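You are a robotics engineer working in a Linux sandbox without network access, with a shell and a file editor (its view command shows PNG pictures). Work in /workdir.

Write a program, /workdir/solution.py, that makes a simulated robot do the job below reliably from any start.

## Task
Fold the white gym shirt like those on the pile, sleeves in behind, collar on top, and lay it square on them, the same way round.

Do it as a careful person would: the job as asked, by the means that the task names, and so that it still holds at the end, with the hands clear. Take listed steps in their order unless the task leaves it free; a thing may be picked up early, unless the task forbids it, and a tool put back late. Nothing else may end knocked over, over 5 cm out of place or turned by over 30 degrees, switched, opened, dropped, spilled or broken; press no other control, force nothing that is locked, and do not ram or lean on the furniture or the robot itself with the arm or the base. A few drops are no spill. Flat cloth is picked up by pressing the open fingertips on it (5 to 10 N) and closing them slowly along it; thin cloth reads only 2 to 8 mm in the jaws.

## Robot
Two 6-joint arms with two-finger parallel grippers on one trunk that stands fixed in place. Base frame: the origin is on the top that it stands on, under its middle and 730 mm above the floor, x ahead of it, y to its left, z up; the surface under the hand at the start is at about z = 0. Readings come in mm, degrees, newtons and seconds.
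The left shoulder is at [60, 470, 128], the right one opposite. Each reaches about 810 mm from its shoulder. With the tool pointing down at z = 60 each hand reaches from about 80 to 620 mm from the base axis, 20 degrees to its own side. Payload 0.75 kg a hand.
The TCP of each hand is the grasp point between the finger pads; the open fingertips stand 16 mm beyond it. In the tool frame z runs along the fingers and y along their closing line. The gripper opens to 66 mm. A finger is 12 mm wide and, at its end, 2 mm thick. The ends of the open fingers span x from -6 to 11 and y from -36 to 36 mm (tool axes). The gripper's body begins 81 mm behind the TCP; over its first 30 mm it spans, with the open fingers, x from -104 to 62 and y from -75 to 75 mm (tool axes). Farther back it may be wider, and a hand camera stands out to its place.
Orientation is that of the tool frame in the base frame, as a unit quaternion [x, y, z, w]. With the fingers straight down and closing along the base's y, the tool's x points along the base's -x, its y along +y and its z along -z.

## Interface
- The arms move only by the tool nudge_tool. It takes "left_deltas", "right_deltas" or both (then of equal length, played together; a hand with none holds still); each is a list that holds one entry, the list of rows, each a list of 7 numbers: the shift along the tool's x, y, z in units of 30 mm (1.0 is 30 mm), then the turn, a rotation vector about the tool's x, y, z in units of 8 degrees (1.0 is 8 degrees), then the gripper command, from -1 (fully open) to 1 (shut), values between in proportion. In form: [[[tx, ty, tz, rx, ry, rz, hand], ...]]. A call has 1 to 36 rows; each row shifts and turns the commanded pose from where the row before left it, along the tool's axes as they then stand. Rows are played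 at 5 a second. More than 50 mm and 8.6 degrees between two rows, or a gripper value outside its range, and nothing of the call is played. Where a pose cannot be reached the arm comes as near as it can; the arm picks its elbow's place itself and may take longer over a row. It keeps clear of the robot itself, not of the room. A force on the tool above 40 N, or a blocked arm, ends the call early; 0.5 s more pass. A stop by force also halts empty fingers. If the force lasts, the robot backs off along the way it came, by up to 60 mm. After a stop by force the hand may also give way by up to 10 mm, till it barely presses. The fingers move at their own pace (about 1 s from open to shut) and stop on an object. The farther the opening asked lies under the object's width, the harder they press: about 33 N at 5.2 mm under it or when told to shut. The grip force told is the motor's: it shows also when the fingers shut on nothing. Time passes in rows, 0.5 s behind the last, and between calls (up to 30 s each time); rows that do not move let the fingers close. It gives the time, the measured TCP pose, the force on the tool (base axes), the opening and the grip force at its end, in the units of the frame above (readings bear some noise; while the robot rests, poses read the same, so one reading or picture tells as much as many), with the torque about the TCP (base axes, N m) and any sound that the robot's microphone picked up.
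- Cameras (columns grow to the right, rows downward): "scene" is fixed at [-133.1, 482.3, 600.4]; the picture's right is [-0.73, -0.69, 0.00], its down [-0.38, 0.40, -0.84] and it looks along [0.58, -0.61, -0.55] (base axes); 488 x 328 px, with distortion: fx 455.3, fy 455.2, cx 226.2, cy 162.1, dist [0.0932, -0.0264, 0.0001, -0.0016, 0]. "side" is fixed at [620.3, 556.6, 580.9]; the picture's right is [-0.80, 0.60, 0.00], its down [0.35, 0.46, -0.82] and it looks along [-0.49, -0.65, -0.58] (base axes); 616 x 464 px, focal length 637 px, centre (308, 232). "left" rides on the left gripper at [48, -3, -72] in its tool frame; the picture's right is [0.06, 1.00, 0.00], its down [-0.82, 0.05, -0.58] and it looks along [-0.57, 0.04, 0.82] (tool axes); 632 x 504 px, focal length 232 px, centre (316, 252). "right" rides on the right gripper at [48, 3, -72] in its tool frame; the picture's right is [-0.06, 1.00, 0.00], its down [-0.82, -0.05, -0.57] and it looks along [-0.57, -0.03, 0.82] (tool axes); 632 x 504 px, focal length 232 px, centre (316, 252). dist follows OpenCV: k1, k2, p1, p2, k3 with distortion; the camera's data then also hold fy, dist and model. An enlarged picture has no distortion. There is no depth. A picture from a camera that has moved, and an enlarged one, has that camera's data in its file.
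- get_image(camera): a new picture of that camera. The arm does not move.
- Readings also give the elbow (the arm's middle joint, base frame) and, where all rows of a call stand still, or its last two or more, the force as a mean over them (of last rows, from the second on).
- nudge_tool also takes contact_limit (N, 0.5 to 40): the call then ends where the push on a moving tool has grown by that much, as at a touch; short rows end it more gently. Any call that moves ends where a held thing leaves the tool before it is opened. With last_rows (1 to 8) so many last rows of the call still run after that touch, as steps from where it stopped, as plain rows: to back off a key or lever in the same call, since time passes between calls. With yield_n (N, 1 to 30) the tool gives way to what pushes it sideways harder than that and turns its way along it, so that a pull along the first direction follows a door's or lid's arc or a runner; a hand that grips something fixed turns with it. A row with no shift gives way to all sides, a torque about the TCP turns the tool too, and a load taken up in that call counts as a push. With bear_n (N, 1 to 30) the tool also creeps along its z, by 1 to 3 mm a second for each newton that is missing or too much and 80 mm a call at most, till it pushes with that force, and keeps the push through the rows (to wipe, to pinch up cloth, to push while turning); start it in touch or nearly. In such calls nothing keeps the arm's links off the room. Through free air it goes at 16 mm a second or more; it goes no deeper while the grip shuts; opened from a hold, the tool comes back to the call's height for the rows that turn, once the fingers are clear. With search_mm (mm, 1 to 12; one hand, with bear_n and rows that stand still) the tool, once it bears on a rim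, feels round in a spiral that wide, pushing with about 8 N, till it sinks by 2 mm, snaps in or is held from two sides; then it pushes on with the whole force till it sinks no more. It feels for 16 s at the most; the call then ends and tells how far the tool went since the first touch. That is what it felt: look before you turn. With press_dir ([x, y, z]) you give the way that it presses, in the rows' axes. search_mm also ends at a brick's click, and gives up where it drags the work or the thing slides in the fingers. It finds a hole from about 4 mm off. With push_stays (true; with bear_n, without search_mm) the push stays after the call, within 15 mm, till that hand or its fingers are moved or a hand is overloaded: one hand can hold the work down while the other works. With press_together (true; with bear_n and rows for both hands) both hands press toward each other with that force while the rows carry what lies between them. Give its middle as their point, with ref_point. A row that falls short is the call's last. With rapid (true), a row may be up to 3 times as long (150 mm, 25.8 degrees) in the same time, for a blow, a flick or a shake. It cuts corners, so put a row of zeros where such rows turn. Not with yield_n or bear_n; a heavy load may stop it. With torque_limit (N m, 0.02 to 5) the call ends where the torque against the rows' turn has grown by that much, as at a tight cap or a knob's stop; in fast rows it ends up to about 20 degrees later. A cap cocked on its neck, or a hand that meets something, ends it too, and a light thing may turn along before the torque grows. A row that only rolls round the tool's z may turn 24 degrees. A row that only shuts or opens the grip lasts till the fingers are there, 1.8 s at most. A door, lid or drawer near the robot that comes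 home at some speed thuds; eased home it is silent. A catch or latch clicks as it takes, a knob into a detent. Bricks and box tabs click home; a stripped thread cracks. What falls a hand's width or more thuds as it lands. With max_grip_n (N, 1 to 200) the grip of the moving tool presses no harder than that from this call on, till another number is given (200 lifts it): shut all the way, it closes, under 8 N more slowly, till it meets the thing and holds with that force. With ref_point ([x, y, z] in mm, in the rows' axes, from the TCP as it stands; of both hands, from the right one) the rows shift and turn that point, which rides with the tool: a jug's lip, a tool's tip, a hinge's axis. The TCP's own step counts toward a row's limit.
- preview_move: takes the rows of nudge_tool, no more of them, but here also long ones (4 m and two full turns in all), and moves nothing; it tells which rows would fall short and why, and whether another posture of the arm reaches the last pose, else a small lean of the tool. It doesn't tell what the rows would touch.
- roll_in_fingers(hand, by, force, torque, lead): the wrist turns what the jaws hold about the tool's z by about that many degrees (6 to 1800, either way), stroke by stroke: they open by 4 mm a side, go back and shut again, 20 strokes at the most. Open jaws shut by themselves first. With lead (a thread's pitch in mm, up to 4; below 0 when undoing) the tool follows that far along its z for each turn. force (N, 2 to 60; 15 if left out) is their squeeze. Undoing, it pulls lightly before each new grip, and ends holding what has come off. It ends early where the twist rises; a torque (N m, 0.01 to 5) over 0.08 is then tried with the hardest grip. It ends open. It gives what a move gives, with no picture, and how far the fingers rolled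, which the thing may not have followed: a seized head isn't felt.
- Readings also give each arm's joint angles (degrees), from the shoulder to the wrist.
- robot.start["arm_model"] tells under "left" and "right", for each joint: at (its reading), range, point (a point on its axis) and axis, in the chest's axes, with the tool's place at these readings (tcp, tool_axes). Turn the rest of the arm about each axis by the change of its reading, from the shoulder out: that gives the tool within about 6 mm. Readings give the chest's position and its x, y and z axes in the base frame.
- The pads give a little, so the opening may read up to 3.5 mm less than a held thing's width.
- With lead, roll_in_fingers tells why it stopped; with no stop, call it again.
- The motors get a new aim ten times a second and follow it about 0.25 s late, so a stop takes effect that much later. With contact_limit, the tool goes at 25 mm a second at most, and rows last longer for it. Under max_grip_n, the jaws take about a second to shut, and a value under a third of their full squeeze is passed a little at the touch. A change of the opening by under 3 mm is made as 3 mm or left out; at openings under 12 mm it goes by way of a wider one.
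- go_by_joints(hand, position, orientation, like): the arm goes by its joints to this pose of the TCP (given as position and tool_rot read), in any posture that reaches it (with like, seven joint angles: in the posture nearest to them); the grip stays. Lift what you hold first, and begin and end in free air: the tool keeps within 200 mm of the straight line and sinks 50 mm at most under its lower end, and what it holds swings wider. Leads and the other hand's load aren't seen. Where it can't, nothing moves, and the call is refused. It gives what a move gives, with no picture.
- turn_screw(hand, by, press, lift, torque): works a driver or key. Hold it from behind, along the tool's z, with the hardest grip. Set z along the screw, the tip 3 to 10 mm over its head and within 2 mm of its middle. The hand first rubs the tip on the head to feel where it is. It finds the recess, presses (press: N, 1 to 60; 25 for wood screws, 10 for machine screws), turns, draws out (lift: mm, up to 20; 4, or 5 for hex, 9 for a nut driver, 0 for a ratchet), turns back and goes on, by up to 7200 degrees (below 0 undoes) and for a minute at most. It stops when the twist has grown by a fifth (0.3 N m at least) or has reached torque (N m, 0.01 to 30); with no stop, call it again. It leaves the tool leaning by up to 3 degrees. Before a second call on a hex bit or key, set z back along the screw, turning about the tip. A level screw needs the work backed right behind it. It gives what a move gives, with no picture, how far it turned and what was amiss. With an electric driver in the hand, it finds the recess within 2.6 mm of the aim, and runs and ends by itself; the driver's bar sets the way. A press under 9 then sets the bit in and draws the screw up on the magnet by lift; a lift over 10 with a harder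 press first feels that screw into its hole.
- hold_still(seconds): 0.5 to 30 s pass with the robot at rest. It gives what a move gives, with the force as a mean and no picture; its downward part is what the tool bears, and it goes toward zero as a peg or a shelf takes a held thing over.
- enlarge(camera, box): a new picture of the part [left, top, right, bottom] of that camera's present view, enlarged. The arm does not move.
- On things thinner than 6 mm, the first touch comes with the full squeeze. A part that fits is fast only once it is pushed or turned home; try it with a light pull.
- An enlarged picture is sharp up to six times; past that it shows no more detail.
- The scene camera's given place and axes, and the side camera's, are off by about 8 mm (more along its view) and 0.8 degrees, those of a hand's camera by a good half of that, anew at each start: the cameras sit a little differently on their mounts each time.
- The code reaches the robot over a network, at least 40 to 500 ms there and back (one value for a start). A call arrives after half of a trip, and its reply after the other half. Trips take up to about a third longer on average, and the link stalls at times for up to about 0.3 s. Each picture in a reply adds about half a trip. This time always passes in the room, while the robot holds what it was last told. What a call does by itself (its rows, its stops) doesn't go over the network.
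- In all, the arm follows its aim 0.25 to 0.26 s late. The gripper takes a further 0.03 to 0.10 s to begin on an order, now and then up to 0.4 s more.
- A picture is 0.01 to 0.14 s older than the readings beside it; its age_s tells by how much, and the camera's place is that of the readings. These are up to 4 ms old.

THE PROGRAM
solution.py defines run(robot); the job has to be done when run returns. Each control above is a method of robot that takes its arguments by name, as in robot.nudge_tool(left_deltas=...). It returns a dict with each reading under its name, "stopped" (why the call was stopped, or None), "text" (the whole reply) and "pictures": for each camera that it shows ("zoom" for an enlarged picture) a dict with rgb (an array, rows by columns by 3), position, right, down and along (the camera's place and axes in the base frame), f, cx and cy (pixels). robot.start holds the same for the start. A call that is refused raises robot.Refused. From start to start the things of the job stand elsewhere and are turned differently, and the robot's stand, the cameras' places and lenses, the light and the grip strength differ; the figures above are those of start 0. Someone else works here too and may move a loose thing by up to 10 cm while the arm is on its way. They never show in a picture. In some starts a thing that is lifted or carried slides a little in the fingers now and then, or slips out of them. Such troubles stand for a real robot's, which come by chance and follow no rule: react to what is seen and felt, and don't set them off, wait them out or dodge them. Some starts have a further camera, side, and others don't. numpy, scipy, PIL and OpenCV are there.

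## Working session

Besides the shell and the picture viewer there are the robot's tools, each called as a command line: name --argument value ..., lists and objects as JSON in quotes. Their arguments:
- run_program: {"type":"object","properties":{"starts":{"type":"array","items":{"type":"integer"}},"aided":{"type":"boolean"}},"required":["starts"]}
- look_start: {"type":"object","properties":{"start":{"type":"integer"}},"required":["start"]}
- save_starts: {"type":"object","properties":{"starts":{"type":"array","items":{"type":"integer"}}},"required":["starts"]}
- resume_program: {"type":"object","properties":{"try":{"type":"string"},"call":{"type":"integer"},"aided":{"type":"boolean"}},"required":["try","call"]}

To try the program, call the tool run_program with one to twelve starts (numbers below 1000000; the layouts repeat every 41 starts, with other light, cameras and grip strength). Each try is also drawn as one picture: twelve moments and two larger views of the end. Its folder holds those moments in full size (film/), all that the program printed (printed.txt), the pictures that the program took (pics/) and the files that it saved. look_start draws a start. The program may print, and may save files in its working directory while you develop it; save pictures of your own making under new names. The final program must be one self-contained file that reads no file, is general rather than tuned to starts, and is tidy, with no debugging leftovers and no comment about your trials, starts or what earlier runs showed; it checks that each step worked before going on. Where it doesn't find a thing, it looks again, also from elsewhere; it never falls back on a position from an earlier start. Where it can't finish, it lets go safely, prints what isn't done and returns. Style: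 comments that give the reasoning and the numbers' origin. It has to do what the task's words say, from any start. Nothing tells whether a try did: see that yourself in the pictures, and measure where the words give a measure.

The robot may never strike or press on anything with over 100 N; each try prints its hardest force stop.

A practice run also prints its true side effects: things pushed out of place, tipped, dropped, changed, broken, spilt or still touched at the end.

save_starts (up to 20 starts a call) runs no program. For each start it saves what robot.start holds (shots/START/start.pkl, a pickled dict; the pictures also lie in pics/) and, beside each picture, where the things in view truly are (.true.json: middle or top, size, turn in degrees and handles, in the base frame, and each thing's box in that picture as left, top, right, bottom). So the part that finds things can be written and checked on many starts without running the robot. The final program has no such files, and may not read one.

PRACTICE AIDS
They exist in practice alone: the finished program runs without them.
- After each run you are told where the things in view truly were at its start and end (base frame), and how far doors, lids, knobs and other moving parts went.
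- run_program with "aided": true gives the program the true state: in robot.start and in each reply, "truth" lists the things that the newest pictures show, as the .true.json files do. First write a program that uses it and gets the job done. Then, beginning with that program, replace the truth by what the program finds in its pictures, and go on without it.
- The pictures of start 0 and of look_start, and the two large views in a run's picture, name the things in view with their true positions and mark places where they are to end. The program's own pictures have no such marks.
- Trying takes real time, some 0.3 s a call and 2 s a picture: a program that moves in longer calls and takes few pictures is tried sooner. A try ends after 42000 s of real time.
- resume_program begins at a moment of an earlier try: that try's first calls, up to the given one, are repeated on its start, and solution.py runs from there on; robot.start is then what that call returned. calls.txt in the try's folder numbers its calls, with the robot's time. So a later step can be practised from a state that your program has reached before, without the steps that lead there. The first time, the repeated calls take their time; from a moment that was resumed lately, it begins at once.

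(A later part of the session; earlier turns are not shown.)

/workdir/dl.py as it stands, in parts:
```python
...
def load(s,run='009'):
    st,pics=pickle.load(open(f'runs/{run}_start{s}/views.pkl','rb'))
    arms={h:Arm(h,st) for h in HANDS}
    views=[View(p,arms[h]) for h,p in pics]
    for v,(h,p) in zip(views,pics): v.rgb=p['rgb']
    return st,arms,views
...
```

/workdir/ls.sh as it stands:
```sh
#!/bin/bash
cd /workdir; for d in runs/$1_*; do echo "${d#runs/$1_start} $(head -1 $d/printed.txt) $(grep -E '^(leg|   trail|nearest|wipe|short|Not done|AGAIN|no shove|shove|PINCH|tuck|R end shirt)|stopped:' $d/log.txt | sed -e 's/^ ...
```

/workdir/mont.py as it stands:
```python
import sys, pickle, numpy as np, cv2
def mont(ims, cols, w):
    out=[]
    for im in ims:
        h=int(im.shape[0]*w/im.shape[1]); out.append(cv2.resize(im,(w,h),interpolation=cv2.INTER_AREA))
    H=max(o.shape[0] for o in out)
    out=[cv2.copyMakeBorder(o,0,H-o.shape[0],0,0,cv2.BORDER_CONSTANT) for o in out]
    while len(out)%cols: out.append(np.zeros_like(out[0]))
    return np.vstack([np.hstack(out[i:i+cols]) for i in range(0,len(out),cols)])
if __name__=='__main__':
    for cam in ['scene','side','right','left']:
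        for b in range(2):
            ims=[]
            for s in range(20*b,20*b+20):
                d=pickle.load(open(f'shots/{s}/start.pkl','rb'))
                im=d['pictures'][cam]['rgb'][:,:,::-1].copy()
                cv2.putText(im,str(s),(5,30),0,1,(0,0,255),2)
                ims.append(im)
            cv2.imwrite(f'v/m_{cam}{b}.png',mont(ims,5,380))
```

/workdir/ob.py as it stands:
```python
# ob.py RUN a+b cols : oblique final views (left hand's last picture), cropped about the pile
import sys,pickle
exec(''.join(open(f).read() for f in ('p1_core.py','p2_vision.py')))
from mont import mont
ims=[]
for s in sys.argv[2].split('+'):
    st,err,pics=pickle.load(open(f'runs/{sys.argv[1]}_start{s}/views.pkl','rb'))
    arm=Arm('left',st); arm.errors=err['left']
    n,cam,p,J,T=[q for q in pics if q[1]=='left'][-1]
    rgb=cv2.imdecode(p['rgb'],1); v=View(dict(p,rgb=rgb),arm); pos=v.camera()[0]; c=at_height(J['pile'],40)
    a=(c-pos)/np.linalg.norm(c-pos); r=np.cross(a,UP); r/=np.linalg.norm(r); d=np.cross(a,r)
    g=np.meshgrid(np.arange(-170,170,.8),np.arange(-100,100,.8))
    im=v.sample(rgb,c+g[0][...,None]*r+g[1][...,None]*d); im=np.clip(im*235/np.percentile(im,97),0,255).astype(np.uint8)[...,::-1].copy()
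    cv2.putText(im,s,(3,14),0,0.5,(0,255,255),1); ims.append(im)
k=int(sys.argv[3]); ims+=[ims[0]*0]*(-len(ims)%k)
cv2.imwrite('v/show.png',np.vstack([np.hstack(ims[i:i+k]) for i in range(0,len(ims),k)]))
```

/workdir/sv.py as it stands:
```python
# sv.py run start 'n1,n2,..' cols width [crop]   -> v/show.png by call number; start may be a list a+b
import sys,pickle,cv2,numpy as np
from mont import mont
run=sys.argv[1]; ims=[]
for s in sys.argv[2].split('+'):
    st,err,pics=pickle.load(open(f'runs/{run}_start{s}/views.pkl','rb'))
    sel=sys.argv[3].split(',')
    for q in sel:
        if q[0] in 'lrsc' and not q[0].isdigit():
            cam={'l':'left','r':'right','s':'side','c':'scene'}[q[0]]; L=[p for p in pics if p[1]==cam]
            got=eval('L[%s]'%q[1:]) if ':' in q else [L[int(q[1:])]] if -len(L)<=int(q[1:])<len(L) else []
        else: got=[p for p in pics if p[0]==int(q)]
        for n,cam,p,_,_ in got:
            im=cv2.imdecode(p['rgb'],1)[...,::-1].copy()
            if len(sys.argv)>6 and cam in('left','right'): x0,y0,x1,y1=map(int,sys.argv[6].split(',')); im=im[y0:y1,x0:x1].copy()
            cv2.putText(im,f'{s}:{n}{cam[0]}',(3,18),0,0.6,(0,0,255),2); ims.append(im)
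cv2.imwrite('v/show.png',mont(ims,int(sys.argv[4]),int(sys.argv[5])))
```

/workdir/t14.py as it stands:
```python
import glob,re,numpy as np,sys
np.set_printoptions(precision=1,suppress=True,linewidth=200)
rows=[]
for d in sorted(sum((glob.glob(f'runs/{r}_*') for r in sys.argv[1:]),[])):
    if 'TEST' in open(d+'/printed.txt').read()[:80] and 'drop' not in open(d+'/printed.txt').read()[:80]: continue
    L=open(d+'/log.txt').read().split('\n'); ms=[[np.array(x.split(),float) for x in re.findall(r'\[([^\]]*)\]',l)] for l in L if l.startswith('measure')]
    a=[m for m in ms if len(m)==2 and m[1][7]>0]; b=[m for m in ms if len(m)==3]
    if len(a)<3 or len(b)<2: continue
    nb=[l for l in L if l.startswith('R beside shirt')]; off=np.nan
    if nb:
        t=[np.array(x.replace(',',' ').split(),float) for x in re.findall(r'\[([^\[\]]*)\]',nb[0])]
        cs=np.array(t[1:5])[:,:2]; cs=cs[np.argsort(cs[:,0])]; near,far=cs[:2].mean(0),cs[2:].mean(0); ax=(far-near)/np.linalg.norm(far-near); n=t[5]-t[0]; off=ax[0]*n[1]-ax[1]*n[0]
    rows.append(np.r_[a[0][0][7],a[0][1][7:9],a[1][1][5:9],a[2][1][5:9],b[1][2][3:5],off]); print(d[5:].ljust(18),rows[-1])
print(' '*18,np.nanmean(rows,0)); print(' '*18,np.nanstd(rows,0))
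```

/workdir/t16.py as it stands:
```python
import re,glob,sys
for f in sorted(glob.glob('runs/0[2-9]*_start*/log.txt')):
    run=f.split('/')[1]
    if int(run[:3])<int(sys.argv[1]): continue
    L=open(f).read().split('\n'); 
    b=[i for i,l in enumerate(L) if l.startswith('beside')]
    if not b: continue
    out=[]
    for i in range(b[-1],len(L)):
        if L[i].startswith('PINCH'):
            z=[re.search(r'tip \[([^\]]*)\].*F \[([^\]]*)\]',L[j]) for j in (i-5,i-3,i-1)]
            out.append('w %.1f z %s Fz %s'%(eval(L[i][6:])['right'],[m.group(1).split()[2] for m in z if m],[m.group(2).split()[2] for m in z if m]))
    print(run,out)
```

run_program --starts '[188796,298336,770944,603935,751172,593820,747893,653028,404376,779808,88074,447529]' --aided true

```text
start 188796: the program ran to its end; ended at 255 s after 149 calls; force stops 0; side effects: none; picture: runs/056_start188796/film.png
truly, at the start (base frame, mm): white gym shirt middle [380.0, 185.0, 2.0], its own corners (two of the hem, then the upper outer ends) [[195.0, -33.0, 2.0], [115.0, 290.0, 2.0], [431.0, 457.0, 3.0], [552.0, -33.0, 3.0]], the middle of its top edge [577.0, 233.0, 2.0], 100% lying open; peg basket middle [312.0, 570.0, 35.0], turned -90.0 degrees; folded gym shirt middle [168.0, -194.0, 31.0], turned -120.0 degrees; folded gym shirt middle [171.0, -202.0, 10.0], turned -122.0 degrees
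truly, at the end (base frame, mm): white gym shirt middle [161.0, -185.0, 54.0], its own corners (two of the hem, then the upper outer ends) [[251.0, -191.0, 51.0], [198.0, -265.0, 51.0], [183.0, -196.0, 46.0], [172.0, -224.0, 51.0]], the middle of its top edge [265.0, -242.0, 43.0], 30% lying open; folded gym shirt middle [168.0, -194.0, 31.0], turned -120.0 degrees; folded gym shirt middle [171.0, -202.0, 10.0], turned -122.0 degrees; peg basket middle [312.0, 570.0, 35.0], turned -90.0 degrees
TEST['lift']=10

start 298336: the program ran to its end; ended at 179 s after 124 calls; force stops 0; side effects: none; picture: runs/056_start298336/film.png
truly, at the start (base frame, mm): white gym shirt middle [344.0, 62.0, 2.0], its own corners (two of the hem, then the upper outer ends) [[106.0, -95.0, 2.0], [120.0, 238.0, 2.0], [470.0, 309.0, 3.0], [448.0, -195.0, 3.0]], the middle of its top edge [547.0, 53.0, 2.0], 100% lying open; folded gym shirt middle [274.0, -377.0, 31.0], turned -79.0 degrees; folded gym shirt middle [288.0, -376.0, 10.0], turned -82.0 degrees; peg basket middle [362.0, 520.0, 35.0], turned -90.0 degrees
truly, at the end (base frame, mm): white gym shirt middle [270.0, -378.0, 54.0], its own corners (two of the hem, then the upper outer ends) [[353.0, -323.0, 51.0], [359.0, -396.0, 50.0], [291.0, -328.0, 51.0], [307.0, -424.0, 55.0]], the middle of its top edge [385.0, -373.0, 43.0], 27% lying open; folded gym shirt middle [274.0, -377.0, 31.0], turned -79.0 degrees; folded gym shirt middle [288.0, -376.0, 10.0], turned -82.0 degrees
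TEST['lift']=10

start 770944: the program ran to its end; ended at 196 s after 121 calls; force stops 0; side effects: none; picture: runs/056_start770944/film.png
truly, at the start (base frame, mm): white gym shirt middle [356.0, 144.0, 2.0], its own corners (two of the hem, then the upper outer ends) [[94.0, 31.0, 2.0], [166.0, 356.0, 2.0], [522.0, 365.0, 3.0], [414.0, -127.0, 3.0]], the middle of its top edge [554.0, 100.0, 2.0], 100% lying open; folded gym shirt middle [298.0, -245.0, 31.0], turned -100.0 degrees; folded gym shirt middle [306.0, -259.0, 10.0], turned -102.0 degrees; peg basket middle [362.0, 570.0, 35.0], turned -90.0 degrees
truly, at the end (base frame, mm): white gym shirt middle [293.0, -239.0, 52.0], its own corners (two of the hem, then the upper outer ends) [[378.0, -214.0, 51.0], [365.0, -291.0, 50.0], [342.0, -195.0, 51.0], [324.0, -296.0, 56.0]], the middle of its top edge [413.0, -266.0, 41.0], 29% lying open; folded gym shirt middle [297.0, -245.0, 31.0], turned -100.0 degrees; folded gym shirt middle [306.0, -259.0, 10.0], turned -102.0 degrees; peg basket middle [362.0, 570.0, 35.0], turned -90.0 degrees
TEST['lift']=10

start 603935: the program ran to its end; ended at 170 s after 121 calls; force stops 0; side effects: none; picture: runs/056_start603935/film.png
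truly, at the start (base frame, mm): white gym shirt middle [437.0, 92.0, 2.0], its own corners (two of the hem, then the upper outer ends) [[200.0, -67.0, 2.0], [212.0, 266.0, 2.0], [561.0, 340.0, 3.0], [543.0, -164.0, 3.0]], the middle of its top edge [640.0, 85.0, 2.0], 100% lying open; folded gym shirt middle [331.0, -371.0, 31.0], turned -96.0 degrees; folded gym shirt middle [340.0, -385.0, 10.0], turned -98.0 degrees; peg basket middle [362.0, 470.0, 35.0], turned -90.0 degrees
truly, at the end (base frame, mm): white gym shirt middle [325.0, -374.0, 53.0], its own corners (two of the hem, then the upper outer ends) [[414.0, -340.0, 51.0], [397.0, -415.0, 50.0], [354.0, -349.0, 46.0], [355.0, -432.0, 56.0]], the middle of its top edge [438.0, -392.0, 43.0], 28% lying open; folded gym shirt middle [330.0, -371.0, 31.0], turned -96.0 degrees; folded gym shirt middle [340.0, -385.0, 10.0], turned -98.0 degrees; peg basket middle [362.0, 470.0, 35.0], turned -90.0 degrees
TEST['lift']=10

start 751172: the program ran to its end; ended at 156 s after 121 calls; force stops 0; side effects: none; picture: runs/056_start751172/film.png
truly, at the start (base frame, mm): white gym shirt middle [416.0, 111.0, 2.0], its own corners (two of the hem, then the upper outer ends) [[136.0, 55.0, 2.0], [273.0, 359.0, 2.0], [624.0, 294.0, 3.0], [416.0, -166.0, 3.0]], the middle of its top edge [600.0, 28.0, 2.0], 100% lying open; folded gym shirt middle [178.0, -245.0, 31.0], turned -94.0 degrees; folded gym shirt middle [188.0, -257.0, 10.0], turned -97.0 degrees; peg basket middle [362.0, 520.0, 35.0], turned -90.0 degrees
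truly, at the end (base frame, mm): white gym shirt middle [168.0, -235.0, 53.0], its own corners (two of the hem, then the upper outer ends) [[251.0, -200.0, 51.0], [243.0, -285.0, 50.0], [188.0, -185.0, 51.0], [189.0, -264.0, 52.0]], the middle of its top edge [291.0, -246.0, 43.0], 29% lying open; folded gym shirt middle [178.0, -245.0, 31.0], turned -94.0 degrees; folded gym shirt middle [188.0, -257.0, 10.0], turned -97.0 degrees; peg basket middle [362.0, 520.0, 35.0], turned -90.0 degrees
TEST['lift']=20

start 593820: the program ran to its end; ended at 170 s after 121 calls; force stops 0; side effects: none; picture: runs/056_start593820/film.png
truly, at the start (base frame, mm): white gym shirt middle [290.0, 126.0, 2.0], its own corners (two of the hem, then the upper outer ends) [[83.0, -70.0, 2.0], [38.0, 260.0, 2.0], [370.0, 391.0, 3.0], [437.0, -109.0, 3.0]], the middle of its top edge [491.0, 153.0, 2.0], 100% lying open; peg basket middle [312.0, 570.0, 35.0], turned -90.0 degrees; folded gym shirt middle [139.0, -260.0, 31.0], turned -98.0 degrees; folded gym shirt middle [148.0, -276.0, 10.0], turned -101.0 degrees
truly, at the end (base frame, mm): white gym shirt middle [130.0, -252.0, 53.0], its own corners (two of the hem, then the upper outer ends) [[214.0, -242.0, 55.0], [201.0, -303.0, 50.0], [175.0, -210.0, 51.0], [168.0, -306.0, 56.0]], the middle of its top edge [244.0, -278.0, 43.0], 29% lying open; folded gym shirt middle [139.0, -260.0, 31.0], turned -98.0 degrees; folded gym shirt middle [148.0, -276.0, 10.0], turned -101.0 degrees; peg basket middle [312.0, 570.0, 35.0], turned -90.0 degrees
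TEST['lift']=20

start 747893: the program ran to its end; ended at 204 s after 119 calls; force stops 0; side effects: none; picture: runs/056_start747893/film.png
truly, at the start (base frame, mm): white gym shirt middle [365.0, 170.0, 2.0], its own corners (two of the hem, then the upper outer ends) [[207.0, -67.0, 2.0], [89.0, 245.0, 2.0], [383.0, 447.0, 3.0], [561.0, -26.0, 3.0]], the middle of its top edge [555.0, 242.0, 2.0], 100% lying open; folded gym shirt middle [259.0, -235.0, 31.0], turned -82.0 degrees; folded gym shirt middle [273.0, -236.0, 10.0], turned -84.0 degrees; peg basket middle [312.0, 570.0, 35.0], turned -90.0 degrees
truly, at the end (base frame, mm): white gym shirt middle [254.0, -235.0, 53.0], its own corners (two of the hem, then the upper outer ends) [[327.0, -194.0, 50.0], [333.0, -268.0, 50.0], [303.0, -185.0, 52.0], [299.0, -273.0, 56.0]], the middle of its top edge [370.0, -218.0, 43.0], 29% lying open; folded gym shirt middle [259.0, -235.0, 31.0], turned -82.0 degrees; folded gym shirt middle [273.0, -236.0, 10.0], turned -84.0 degrees; peg basket middle [312.0, 570.0, 35.0], turned -90.0 degrees
TEST['lift']=20

start 653028: the program ran to its end; ended at 159 s after 121 calls; force stops 0; side effects: none; picture: runs/056_start653028/film.png
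truly, at the start (base frame, mm): white gym shirt middle [356.0, 144.0, 2.0], its own corners (two of the hem, then the upper outer ends) [[94.0, 31.0, 2.0], [166.0, 356.0, 2.0], [522.0, 365.0, 3.0], [414.0, -127.0, 3.0]], the middle of its top edge [554.0, 100.0, 2.0], 100% lying open; folded gym shirt middle [298.0, -245.0, 31.0], turned -100.0 degrees; folded gym shirt middle [306.0, -259.0, 10.0], turned -102.0 degrees; peg basket middle [362.0, 570.0, 35.0], turned -90.0 degrees
truly, at the end (base frame, mm): white gym shirt middle [292.0, -240.0, 53.0], its own corners (two of the hem, then the upper outer ends) [[376.0, -214.0, 51.0], [361.0, -294.0, 50.0], [345.0, -196.0, 52.0], [318.0, -301.0, 60.0]], the middle of its top edge [412.0, -267.0, 43.0], 29% lying open; folded gym shirt middle [297.0, -245.0, 31.0], turned -100.0 degrees; folded gym shirt middle [306.0, -259.0, 10.0], turned -102.0 degrees; peg basket middle [362.0, 570.0, 35.0], turned -90.0 degrees
TEST['lift']=20

start 404376: the program ran to its end; ended at 166 s after 123 calls; force stops 0; side effects: none; picture: runs/056_start404376/film.png
truly, at the start (base frame, mm): white gym shirt middle [378.0, 128.0, 2.0], its own corners (two of the hem, then the upper outer ends) [[140.0, -30.0, 2.0], [153.0, 303.0, 2.0], [503.0, 376.0, 3.0], [483.0, -129.0, 3.0]], the middle of its top edge [581.0, 120.0, 2.0], 100% lying open; folded gym shirt middle [211.0, -167.0, 31.0], turned -68.0 degrees; folded gym shirt middle [224.0, -169.0, 10.0], turned -71.0 degrees; peg basket middle [362.0, 570.0, 35.0], turned -90.0 degrees
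truly, at the end (base frame, mm): white gym shirt middle [206.0, -164.0, 54.0], its own corners (two of the hem, then the upper outer ends) [[268.0, -108.0, 51.0], [296.0, -175.0, 51.0], [222.0, -99.0, 50.0], [251.0, -152.0, 50.0]], the middle of its top edge [317.0, -122.0, 38.0], 28% lying open; folded gym shirt middle [208.0, -168.0, 31.0], turned -68.0 degrees; folded gym shirt middle [224.0, -170.0, 10.0], turned -71.0 degrees; peg basket middle [362.0, 570.0, 35.0], turned -90.0 degrees
TEST['split']=3

start 779808: the program ran to its end; ended at 178 s after 123 calls; force stops 0; side effects: none; picture: runs/056_start779808/film.png
truly, at the start (base frame, mm): white gym shirt middle [339.0, 84.0, 2.0], its own corners (two of the hem, then the upper outer ends) [[87.0, -49.0, 2.0], [132.0, 281.0, 2.0], [487.0, 319.0, 3.0], [419.0, -181.0, 3.0]], the middle of its top edge [540.0, 57.0, 2.0], 100% lying open; peg basket middle [362.0, 520.0, 35.0], turned -90.0 degrees; folded gym shirt middle [401.0, -396.0, 31.0], turned -62.0 degrees
truly, at the end (base frame, mm): white gym shirt middle [385.0, -395.0, 53.0], its own corners (two of the hem, then the upper outer ends) [[429.0, -293.0, 48.0], [467.0, -391.0, 51.0], [388.0, -326.0, 51.0], [412.0, -418.0, 53.0]], the middle of its top edge [493.0, -348.0, 43.0], 29% lying open; folded gym shirt middle [400.0, -396.0, 31.0], turned -62.0 degrees; folded gym shirt middle [413.0, -401.0, 10.0], turned -65.0 degrees
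TEST['split']=3

start 88074: the program ran to its end; ended at 233 s after 131 calls; force stops 0; side effects: none; picture: runs/056_start88074/film.png
truly, at the start (base frame, mm): white gym shirt middle [371.0, 56.0, 2.0], its own corners (two of the hem, then the upper outer ends) [[94.0, -13.0, 2.0], [217.0, 296.0, 2.0], [571.0, 248.0, 3.0], [384.0, -221.0, 3.0]], the middle of its top edge [559.0, -19.0, 2.0], 100% lying open; peg basket middle [312.0, 470.0, 35.0], turned -90.0 degrees; folded gym shirt middle [395.0, -409.0, 31.0], turned -76.0 degrees; folded gym shirt middle [408.0, -407.0, 10.0], turned -78.0 degrees
truly, at the end (base frame, mm): white gym shirt middle [363.0, -416.0, 54.0], its own corners (two of the hem, then the upper outer ends) [[434.0, -359.0, 52.0], [455.0, -430.0, 52.0], [385.0, -397.0, 47.0], [397.0, -428.0, 52.0]], the middle of its top edge [474.0, -396.0, 43.0], 27% lying open; folded gym shirt middle [376.0, -415.0, 31.0], turned -74.0 degrees; folded gym shirt middle [390.0, -414.0, 10.0], turned -77.0 degrees
TEST['split']=3

start 447529: the program ran to its end; ended at 159 s after 123 calls; force stops 0; side effects: none; picture: runs/056_start447529/film.png
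truly, at the start (base frame, mm): white gym shirt middle [347.0, 102.0, 2.0], its own corners (two of the hem, then the upper outer ends) [[95.0, -31.0, 2.0], [140.0, 299.0, 2.0], [495.0, 337.0, 3.0], [426.0, -163.0, 3.0]], the middle of its top edge [548.0, 75.0, 2.0], 100% lying open; folded gym shirt middle [246.0, -242.0, 31.0], turned -67.0 degrees; folded gym shirt middle [259.0, -245.0, 10.0], turned -70.0 degrees; peg basket middle [362.0, 520.0, 35.0], turned -90.0 degrees
truly, at the end (base frame, mm): white gym shirt middle [238.0, -244.0, 53.0], its own corners (two of the hem, then the upper outer ends) [[301.0, -176.0, 50.0], [329.0, -250.0, 51.0], [254.0, -188.0, 51.0], [298.0, -276.0, 59.0]], the middle of its top edge [351.0, -213.0, 43.0], 29% lying open; folded gym shirt middle [246.0, -242.0, 31.0], turned -67.0 degrees; folded gym shirt middle [259.0, -245.0, 10.0], turned -70.0 degrees; peg basket middle [362.0, 520.0, 35.0], turned -90.0 degrees
TEST['split']=3
```

```bash
cd /workdir; ./ls.sh 056 | cut -c1-220; python3 hv.py 056 6 1; cp v/show.png v/a.png; python3 fv.py 056 4; cp v/show.png v/b.png; python3 t14.py 056 2>/dev/null; python3 t16.py 56; python3 ob.py 056 188796+298336+770944+603935+751172+593820+747893+653028+404376+779808+88074+447529 3
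```

```text
188796 TEST['lift']=10 2.6 3.7|3.4 4.1|1.4 0.3|4.8 0|0|AGAIN the cloth cannot be pinched|4.4 3.6|AGAIN the shirt does not stay where it is seen|4.4|-12 0|-2|t15 9 0.9|-1|t14 8 0.9|-1|0|1|0|2|1|wipe 5|short 3.7|c [-15. 0.
298336 TEST['lift']=10 2.6 3.8|2.8 4.8|3.6 3.6|3.6|0 0|-2|t-24 -7 0.9|-1|t-18 -10 0.8|-1|0|1|0|1|1|wipe 3|short 4.4|c [-11. 1.] 54 [[95 82 58] [-108 90 59] [-114 -71 54] [89 -99 52]] top 79 neck [104. -13.] 43|
404376 TEST['split']=3 2.6 3.7|3.7 4.4|3 4.8|4.1|0 0|-3|t13 4 1|-1|t12 6 1|0|0|1|2|4|6|wipe 5|short 7|c [-5. 6.] 54 [[109 86 52] [-111 83 54] [-105 -76 54] [106 -82 55]] top 77 neck [114. 5.] 38|
447529 TEST['split']=3 3.1 3.2|3 3.9|3.9 4|3.2|0 0|-3|t-13 -2 0.7|-2|t-10 -3 0.7|-2|-1|0|0|1|3|wipe 5|short 3.1|c [-7. -1.] 53 [[104 85 57] [-107 90 49] [-112 -78 46] [96 -98 57]] top 77 neck [109. -13.] 43|
593820 TEST['lift']=20 2.7 4.7|3.9 3.1|3.1 3.1|3.5|0 0|-2|t-18 -2 0.8|-1|t-10 -5 0.8|-1|0|0|1|2|3|wipe 5|short 3.1|c [-13. 5.] 53 [[-114 94 48] [-120 -74 50] [84 -91 54] [99 95 50]] top 76 neck [104. -3.] 43|
603935 TEST['lift']=10 2.9 3.2|3.4 2.9|4.2 3.8|3.4|0 0|-2|t-25 -9 1|0|t-18 -11 1|-2|0|-1|0|1|2|wipe 5|short 5.3|c [-6. 0.] 53 [[-103 91 60] [-109 -73 60] [98 -95 47] [104 92 51]] top 77 neck [109. -5.] 43|
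653028 TEST['lift']=20 3 4.3|3.1 4.9|4.2 3.6|3.4|0 0|-3|t5 1 0.9|-1|t5 2 0.8|-1|0|0|0|2|3|wipe 5|short 11.4|c [-11. 2.] 53 [[-113 91 48] [-111 -77 63] [96 -92 51] [102 93 48]] top 75 neck [112. -2.] 43|
747893 TEST['lift']=20 2.3 3.9|2.9 3.4|3.8 2.9|4.2|0 0|-3|t1 3 0.9|-2|t-2 2 0.9|-1|-1|-1|0|1|wipe 5|short 7.3|c [-13. 1.] 53 [[95 99 53] [-113 89 54] [-118 -81 59] [97 -94 55]] top 77 neck [104. 2.] 43|
751172 TEST['lift']=20 2.7 2.7|3.8 2.7|2.3 3.6|3.6|0 0|-3|t3 -2 1|-1|t4 0 0.9|-1|0|-1|0|2|2|wipe 5|short 9.2|c [-15. 9.] 53 [[-118 84 52] [-122 -71 52] [98 -80 49] [103 93 58]] top 73 neck [109. 8.] 43|
770944 TEST['lift']=10 3.1 4.5|3.4 4.9|4 4|4|0 0|-4|t-8 -1 0.9|-2|t-3 -1 0.9|-2|-1|-2|-1|0|2|wipe 5|short 11.6|c [-9. 3.] 52 [[-114 88 48] [-112 -81 52] [102 -92 49] [99 96 47]] top 71 neck [114. -1.] 41|
779808 TEST['split']=3 2.8 4.2|2.8 2.8|3.4 4.2|3.6|0 0|-3|t-22 -3 1|-2|t-15 -5 0.8|0|-1|0|0|1|2|wipe 5|short 2.9|c [-13. 6.] 53 [[101 84 53] [-117 87 55] [-111 -77 54] [102 -78 54]] top 79 neck [104. 0.] 43|
88074 TEST['split']=3 2.9 4.3|2.9 3.1|3 3.6|shove 120 102.6 20 -1|4.3|0 0|-5|t-22 -7 0.9|-4|t-16 -11 0.8|-3|-2|-2|-2|-1|2|wipe 5|short -3.5|c [-21. -2.] 54 [[89 90 54] [-115 84 61] [-123 -79 54] [80 -98 48]] top 74 neck 
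                   nan
                   nan
056_start188796 ["w 4.4 z ['21.9', '2.7', '2.9'] Fz ['1.7', '15.7', '12.4']"]
056_start298336 ["w 3.6 z ['21.1', '2.', '2.3'] Fz ['2.', '14.', '9.9']"]
056_start404376 ["w 4.1 z ['21.8', '2.9', '3.'] Fz ['1.9', '10.7', '10.7']"]
056_start447529 ["w 3.2 z ['21.5', '1.8', '2.'] Fz ['2.7', '11.2', '10.']"]
056_start593820 ["w 3.5 z ['23.', '1.2', '1.5'] Fz ['2.5', '14.', '9.4']"]
056_start603935 ["w 3.4 z ['20.9', '-0.4', '0.1'] Fz ['2.4', '11.', '9.4']"]
056_start653028 ["w 3.4 z ['21.6', '4.5', '5.'] Fz ['1.6', '11.9', '9.4']"]
056_start747893 ["w 4.2 z ['19.7', '6.5', '1.8'] Fz ['2.4', '7.3', '10.3']"]
056_start751172 ["w 3.6 z ['20.6', '3.1', '3.2'] Fz ['2.2', '16.1', '9.2']"]
056_start770944 ["w 4.0 z ['20.6', '3.7', '3.8'] Fz ['2.', '12.', '10.7']"]
056_start779808 ["w 3.6 z ['27.3', '0.1', '0.2'] Fz ['2.3', '6.8', '9.4']"]
056_start88074 ["w 4.3 z ['27.2', '4.5', '5.'] Fz ['2.4', '12.', '10.8']"]
```

View /workdir/v/a.png

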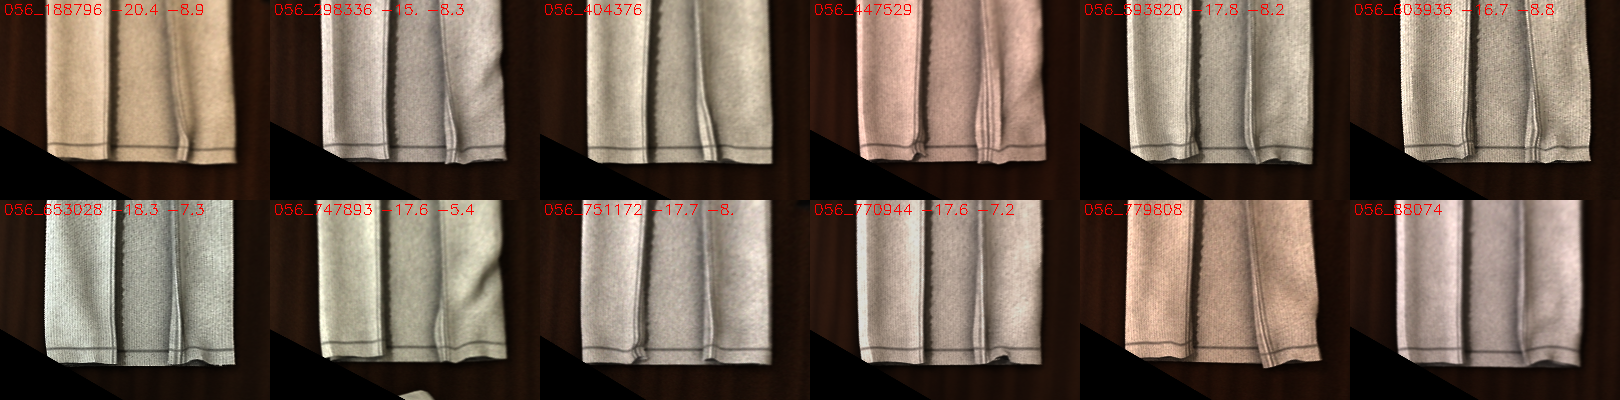

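View /workdir/v/b.png

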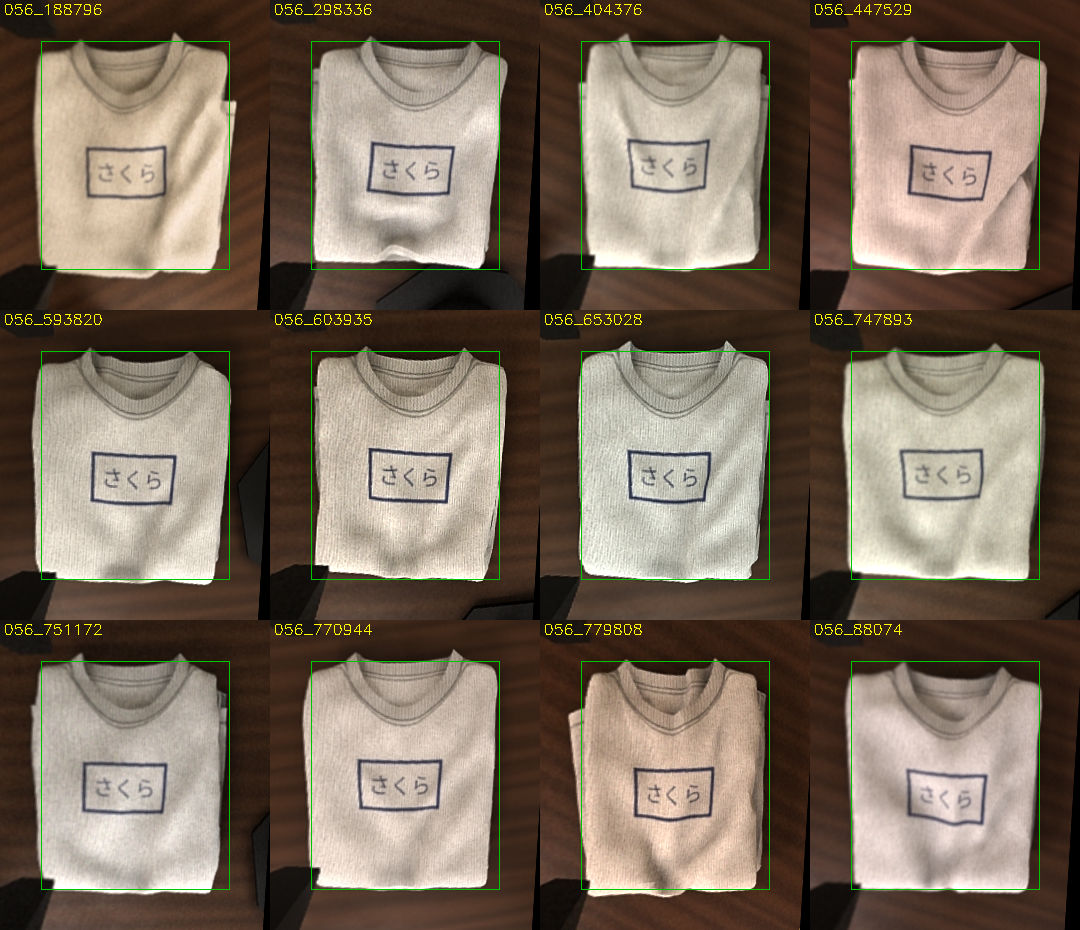

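View /workdir/v/show.png

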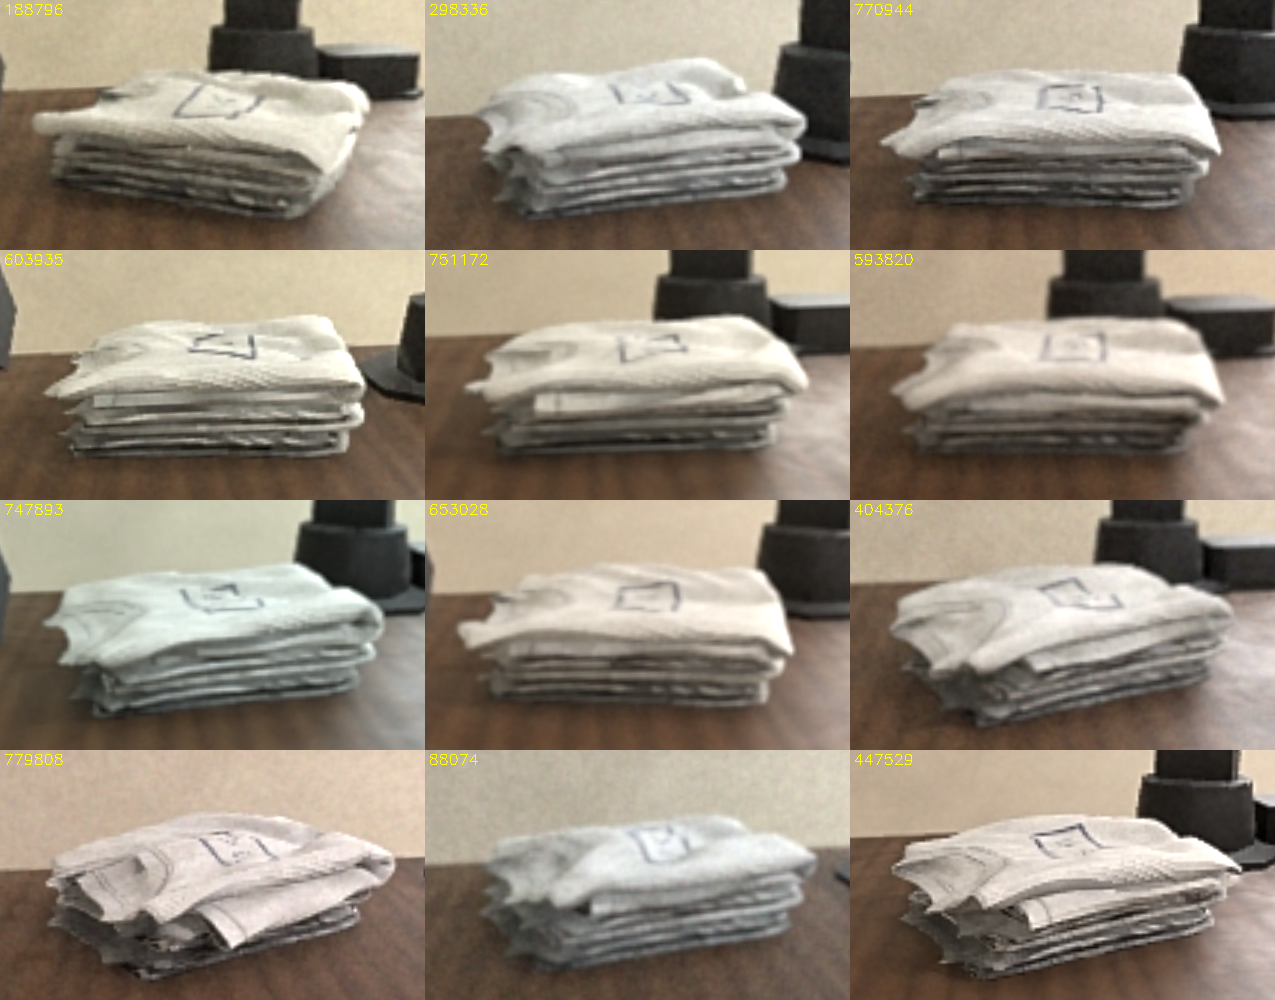

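```bash
cd /workdir; awk '/^slide.*175/{f=1} f' runs/056_start188796/log.txt | cut -c1-190 | sed -n 1,112p; python3 sv.py 056 188796 62,63,85,86 2 632
```

```text
(no output)
```

View /workdir/v/show.png

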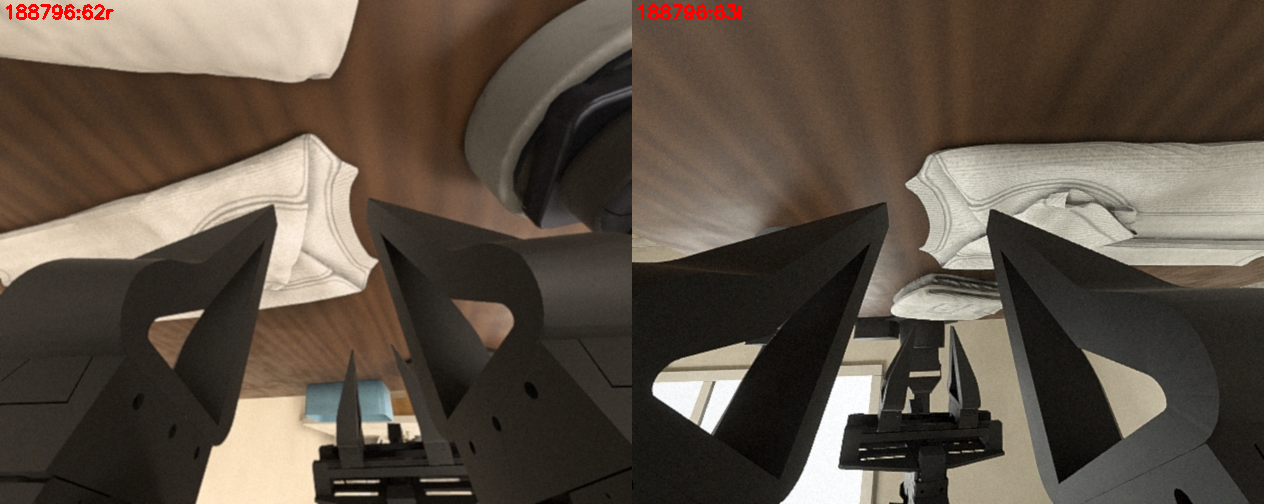

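```bash
cd /workdir; n=$(grep -n "^slide" runs/056_start188796/log.txt | tail -1 | cut -d: -f1); sed -n "$n,+112p" runs/056_start188796/log.txt | cut -c1-170 | grep -v "^R "; python3 - <<'E'
import pickle,numpy as np
np.set_printoptions(precision=1,suppress=True,linewidth=200)
for s in (188796,593820,751172,603935):
    st,err,pics=pickle.load(open(f'runs/056_start{s}/views.pkl','rb')); print(s,err)
E
```

```text
slide [346.5 -89.9  89.7] -> [588.  32. 180.] {'left': array([405.,   0.]), 'right': array([75.,  0.])} 23
  #52 nudge_tool rows=13 {} t=91.6 (+4.4) wall=1098
      l tip [349.5 314.2  80.2] err [ 1.2 -1.   8.2] rot [-0.7 -0.9  0.4] F [ 1.2 -0.9  2.9] w 20.2
      r tip [343.5 -19.   81.2] err [-3.4 -4.1  9.2] rot [ 0.1 -0.2  0.5] F [0.9 1.8 3.1] w 19.7
  #53 pic left
   hover left [-0.6  1.1] 1.00
  #54 pic right [[387, -82, 17], [312, -80, 18], [392, 256, 18], [330, 248, 24]] [348.0, 346.0, 2.0] 30.0
   hover right [0.8 0.8] 1.00
  #55 nudge_tool rows=3 {} t=94.3 (+2.7) wall=1110
      l tip [347.8 314.8  16.7] err [-0.6 -0.4 -0.3] rot [-0.3 -0.2  0.1] F [ 1.2 -0.7  2.3] w 20.2
      r tip [346.5 -15.2  16.5] err [-0.3 -0.3 -0.5] rot [-0.  -0.2  0.1] F [1.6 2.7 2.4] w 19.7
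  #56 nudge_tool rows=7 {'bear_n': 5.0} t=96.6 (+2.3) wall=1201
      l tip [348.3 314.8   2.5] err [  0.3  -0.1 -14.1] rot [ 0.  0. -0.] F [0.  0.5 5.4] w 20.2
      r tip [347.2 -14.5   0.5] err [  0.6   0.8 -16.1] rot [ 0.3 -0.2 -0.1] F [ 1.4  2.5 12.1] w 19.7
  #57 nudge_tool rows=22 {'bear_n': 5.0} t=102.0 (+5.4) wall=1437
      l tip [177.   36.8  -0.6] err [ 1.1  4.8 -3.1] rot [ 0.4 -0.1 -0.4] F [-1.   8.   6.8] w 19.7
      r tip [517.2  28.6   6.7] err [-2.8 -3.5  6.3] rot [-0.4  0.5 -0.5] F [-6.8 -7.   7.1] w 19.7
  #58 nudge_tool rows=12 {} t=105.2 (+3.2) wall=1483
      l tip [249.7 185.2 241.7] err [-0.8 -7.5 -8.4] rot [0.9 1.  0.6] F [ 2.3 -4.3  1.8] w 65.5
      r tip [ 265.9 -124.7  236.1] err [  4.3   3.2 -13.9] rot [-0.4  0.3  0.2] F [3.3 5.1 2.5] w 66.0
  #59 pic left
  #60 pic right [[567, 46, 18], [556, -32, 17], [233, 85, 18], [238, 22, 23]] [141.0, 42.0, 2.0] 28.0
measure [588.   32.  180.    9.7   6.9  89.2  89.6  97.6  90.6] -> [583.   10.9 175.6  15.7   7.5  94.3  86.2 100.7  89.3] borne 1.00
fold right [167.3 -27.8   2. ] [575.5 -68.4  24. ] yaw -104 lean 11 roll 0 +20 slack 16 head 23
fold left [179.5 115.3   2. ] [586.9  96.8  24. ] yaw 88 lean 28 roll 0 +10 slack 2 head 40
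  #61 nudge_tool rows=7 {} t=109.5 (+4.3) wall=1493
      r tip [140.5 -34.8  82. ] err [-0.8 -3.3 12.2] rot [ 0.2 -0.5 -0.2] F [0.7 1.7 3.8] w 40.0
      l tip [160.2 147.7  70.6] err [1.4 0.2 7.3] rot [-1.  -0.9 -0.4] F [0.8 0.4 2.3] w 39.4
  #62 pic right [[567, 46, 18], [556, -32, 17], [233, 85, 18], [238, 22, 23]] [141.0, 42.0, 2.0] 28.0
   hover right [-1.8 -1.2] 1.00
  #63 pic left
   hover left [-1.  -1.9] 1.00
  #64 nudge_tool rows=3 {} t=112.2 (+2.7) wall=1507
      r tip [144.3 -22.1  14.6] err [-1.2  1.9 -1.2] rot [ 0.2 -0.1 -0.1] F [0.9 1.7 2.6] w 40.0
      l tip [157.2 126.7  10.6] err [-1.1  7.2 -4.2] rot [0.8 0.3 0.3] F [-1.4  5.3  1. ] w 39.4
  #65 nudge_tool rows=7 {'bear_n': 7.0} t=114.5 (+2.3) wall=1584
      r tip [145.8 -17.2   2.9] err [  1.3   4.9 -11.8] rot [ 0.7 -0.2  0.3] F [-0.5 -0.5 11. ] w 40.0
      l tip [158.2 120.6   4.1] err [ 0.8 -6.1 -6.5] rot [-0.3 -0.1 -0.3] F [-0.5  6.6  6. ] w 39.6
  #66 nudge_tool rows=6 {'bear_n': 7.0} t=117.2 (+2.7) wall=1701
      r tip [163.4 -22.1   3.7] err [-1.3  1.6  1.9] rot [ 0.1 -0.   0.2] F [-1.   4.1  9.2] w 1.4
      l tip [174.6 117.2   3.3] err [-3.5 -1.7  0.1] rot [-0.4  0.3 -0. ] F [-4.8 10.3 10.1] w 0.3
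PINCH {'right': 1.4, 'left': 0.3}
  #67 nudge_tool rows=4 {} t=119.3 (+2.1) wall=1787
      r tip [159.3 -41.9  37.4] err [  2.2 -10.  -19.9] rot [-2.8  0.7 -0.2] F [ 1.1  1.1 -3.4] w 26.4
      l tip [177.8 139.9  42.9] err [ 3.2 -3.3 -8.9] rot [ 0.8  0.2 -0. ] F [ 2.3 -5.6 -3.1] w 26.4
  #68 nudge_tool rows=2 {} t=120.7 (+1.4) wall=1792
      r tip [140.9 -32.1  68. ] err [-0.6 -1.4 -1.6] rot [-0.2 -0.1  0. ] F [ 0.  -1.1 -3.2] w 46.4
      l tip [160.4 148.1  65.1] err [1.6 0.6 2. ] rot [-0.1 -0.1  0.4] F [ 2.7 -6.1 -1.4] w 46.2
  #69 nudge_tool rows=3 {} t=122.2 (+1.5) wall=1796
      r tip [146.1 -15.   36.8] err [ 0.4  8.1 21.1] rot [ 2.  -0.3  0. ] F [-0.2  1.7  3. ] w 46.4
      l tip [156.8 126.6  18.8] err [-1.5  7.   4.2] rot [ 0.  -0.3 -0.1] F [-1.3  4.7  1. ] w 46.2
  #70 nudge_tool rows=7 {'bear_n': 7.0} t=124.5 (+2.3) wall=1844
      r tip [149.1 -11.3  14.1] err [  2.9   3.8 -22.7] rot [0. 0. 0.] F [0.  0.3 2.5] w 46.4
      l tip [157.1 118.8   5.7] err [ -0.   -7.7 -13. ] rot [ 0.  0. -0.] F [-1.6  3.9  2.3] w 46.2
  #71 nudge_tool rows=7 {'bear_n': 7.0} t=126.8 (+2.3) wall=1928
      r tip [151.3  -6.8   2.6] err [  2.2   4.6 -11.6] rot [ 0.6 -0.3  0.2] F [-2.1 -2.5 11.3] w 46.4
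      l tip [157.6 115.9   4.7] err [ 0.4 -2.9 -1. ] rot [-0.4 -0.   0.1] F [-2.2  5.9  6.8] w 46.6
  #72 nudge_tool rows=6 {'bear_n': 7.0} t=128.9 (+2.1) wall=2008
      r tip [170.1 -10.6   3.6] err [-2.9  3.8  2. ] rot [ 0.3  0.2 -0.1] F [-1.2  6.7  9. ] w 4.8
      l tip [175.7 112.5   3.5] err [-4.8 -1.6  0.1] rot [ 0.   0.2 -0.6] F [-6.4  8.6  9. ] w 0.0
PINCH {'right': 4.8, 'left': 0.0}
  #73 nudge_tool rows=4 {} t=131.0 (+2.1) wall=2065
      l tip [179.8 135.2  43.9] err [ 4.4 -3.6 -7.9] rot [0.5 0.3 0.1] F [ 1.  -5.1 -2.1] w 26.0
  #74 nudge_tool rows=2 {} t=132.3 (+1.3) wall=2103
      l tip [161. 149.  64.] err [2.1 1.4 1.1] rot [ 0.1 -0.5  0.4] F [ 2.3 -4.5 -1.5] w 52.0
  #75 nudge_tool rows=3 {} t=133.9 (+1.6) wall=2172
      l tip [154.9 124.3  17.7] err [-3.5  4.7  3.3] rot [-0.1  0.1 -0. ] F [-2.   3.8  0.3] w 52.0
  #76 nudge_tool rows=7 {'bear_n': 7.0} t=136.2 (+2.3) wall=2269
      l tip [155.8 117.6   4.9] err [  0.7  -6.6 -12.8] rot [-0.1  0.1  0.1] F [-1.5  4.1  2.8] w 52.0
  #77 nudge_tool rows=6 {'bear_n': 7.0} t=138.2 (+2.0) wall=2352
      l tip [180.8 111.8   3.1] err [-1.  -3.9 -0.5] rot [-0.3 -0.3 -0.6] F [-2.8 10.4  9.5] w 0.0
PINCH {'left': 0.0}
  #78 nudge_tool rows=4 {} t=140.3 (+2.1) wall=2430
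      l tip [181.2 134.3  43.3] err [ 0.8 -3.9 -8. ] rot [0.5 0.5 0.2] F [ 1.6 -4.6 -1.6] w 26.0
  #79 nudge_tool rows=11 {} t=143.8 (+3.5) wall=2503
      r tip [ 260.  -133.2  233.3] err [  2.4  -0.9 -16.5] rot [-2.6  0.9  0.1] F [ 0.1 -0.7 -3.8] w 65.6
      l tip [243.4 192.7 247.2] err [-4.3  3.2 -2.9] rot [ 0.2  0.2 -0.6] F [-0.5  1.4 -3.8] w 66.0
  #80 pic right [[566, 48, 18], [556, -31, 17], [233, 82, 18], [240, 19, 24]] [147.0, 31.0, 2.0] 28.0
  #81 pic left
measure [583.   10.9 175.6  15.7   7.5  94.3  86.2 100.7  89.3] -> [591.6  17.2 178.2  24.7   8.9  99.2  78.2 102.2  93.5] borne 0.97
AGAIN the cloth cannot be pinched
fold right [177.5 -31.9   2. ] [583.2 -61.9  24. ] yaw -89 lean 20 roll 0 +20 slack 8 head 10
fold left [185.6 107.7   2. ] [584.7  99.9  24. ] yaw 89 lean 20 roll 0 +20 slack 10 head 43
  #82 nudge_tool rows=6 {} t=147.7 (+3.9) wall=2515
      r tip [157.6 -48.   87.6] err [ 4.   5.4 20.6] rot [ 2.  -1.  -0.5] F [0.5 0.9 3.1] w 39.6
      l tip [173.8 126.4  82.2] err [10.7 -4.5 15.3] rot [-0.8 -1.   1. ] F [ 0.2 -1.2  2.6] w 40.0
  #83 pic right [[566, 48, 18], [556, -31, 17], [233, 82, 18], [240, 19, 24]] [147.0, 31.0, 2.0] 28.0
   hover right [ 0.7 -1.6] 1.00
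  #84 pic left
   hover left [-2.8 -2.3] 1.00
  #85 nudge_tool rows=3 {} t=150.5 (+2.8) wall=2529
      r tip [156.8 -37.7  13.5] err [-0.8 -1.4 -1.8] rot [-0.3 -0.1  0.2] F [-0.3  0.2  2. ] w 39.6
      l tip [159.6 110.5  14. ] err [-2.9  1.1 -1.3] rot [-0.1  0.2 -0.1] F [-0.3 -1.5  2.9] w 40.0
  #86 nudge_tool rows=7 {'bear_n': 7.0} t=152.8 (+2.3) wall=2587
      r tip [157.6 -34.    4.3] err [ 0.7  3.8 -9.3] rot [ 0.3 -0.1  0.1] F [-2.4 -6.3 10.6] w 39.6
      l tip [159.7 106.9   3.1] err [ -0.2  -3.6 -10.8] rot [-0.1 -0.1 -0.4] F [-1.1  8.  12.3] w 40.1
  #87 nudge_tool rows=6 {'bear_n': 7.0} t=154.9 (+2.1) wall=2659
      r tip [172.8 -32.4   5.1] err [-4.8  2.2  1.9] rot [0.6 0.1 0.6] F [-4.2 -5.2  8. ] w 4.4
      l tip [176.4 103.8   3.7] err [-3.3 -2.2  1.6] rot [-0.6  0.2 -0. ] F [-5.1  3.6  7.7] w 3.6
PINCH {'right': 4.4, 'left': 3.6}
  #88 nudge_tool rows=12 {} t=158.2 (+3.3) wall=2825
      r tip [553.4 -62.2  59.3] err [ -2.7  -3.7 -12.4] rot [-1.2  0.9 -0.4] F [-10.1  -4.7  -0.7] w 4.1
      l tip [556.3 103.4  59.7] err [ -1.7   0.3 -11.1] rot [1.1 0.6 0.1] F [-9.3  3.4 -0.4] w 3.4
  #89 nudge_tool rows=2 {} t=159.5 (+1.3) wall=2883
      r tip [586.2 -60.9  23.3] err [ 3.1  0.9 -0.7] rot [ 0.   0.2 -0.1] F [-13.   -6.    0.2] w 4.1
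      l tip [583.8 101.8  22.7] err [-0.8  2.  -1.3] rot [0.  0.6 0.1] F [-10.1   3.3   1.8] w 3.4
  #90 nudge_tool rows=14 {} t=163.7 (+4.2) wall=2990
      l tip [372.4 155.2 237.9] err [  4.7  -1.9 -12.1] rot [ 0.6  0.3 -0.1] F [ 4.6 -4.4  3.5] w 65.6
      r tip [ 378.8 -118.7  239.1] err [  4.7   1.2 -10.9] rot [-0.2  0.1  0.1] F [5.1 5.1 2.1] w 66.0
  #91 pic left
  #92 pic right [[572, 50, 15], [566, -31, 10], [516, 18, 5], [522, -5, 9]] [599.0, 4.0, 2.0] 37.0
measure [500.8  21.6  -1.8] [227.1 193.7] -> [505.5  19.8  -1.8 220.1 192.7] borne 0.97
  #93 nudge_tool rows=8 {} t=167.3 (+3.6) wall=3001
188796 {'left': array([ 1.3,  0.1, -0.4, -1.7,  0.9, -1.6, -3.3,  3.9,  5.9,  0. ,  0.1, -0.1]), 'right': array([-0.2,  0.1, -0.1,  0.9, -0.9,  1.8, -0.1, -1.4, -6.9,  0.1, -0. ,  0.1])}
593820 {'left': array([-0.4,  0.4, -0.2,  0.8, -1.7, -2.5, -7.9,  0.1,  1.4, -0.5,  0.1, -0.1]), 'right': array([-0.6,  0.3,  0.2, -0.4, -0.1,  1.6, -0.4,  0.4, -3. , -0.3, -0.1,  0.1])}
751172 {'left': array([ 1.1,  0.5, -0.8, -2.1,  0.8,  1.5,  0.3,  2.2,  1. ,  0.5, -0.5,  0. ]), 'right': array([ 0.8,  0.1,  0. , -2.9, -0.8, -0.3, -0.1, -0.6, -8.3, -0.2,  0.4, -0. ])}
603935 {'left': array([ 0.6,  0.1, -0.2, -2.9, -1.3, -0.7,  2.6,  3.4, -0.8, -0.1,  0.4, -0.1]), 'right': array([-0.5,  0.3,  0.3, -0.6,  0.2, -3.1, -0.6,  2.5, -3.5,  0.1,  0.3, -0.2])}
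```

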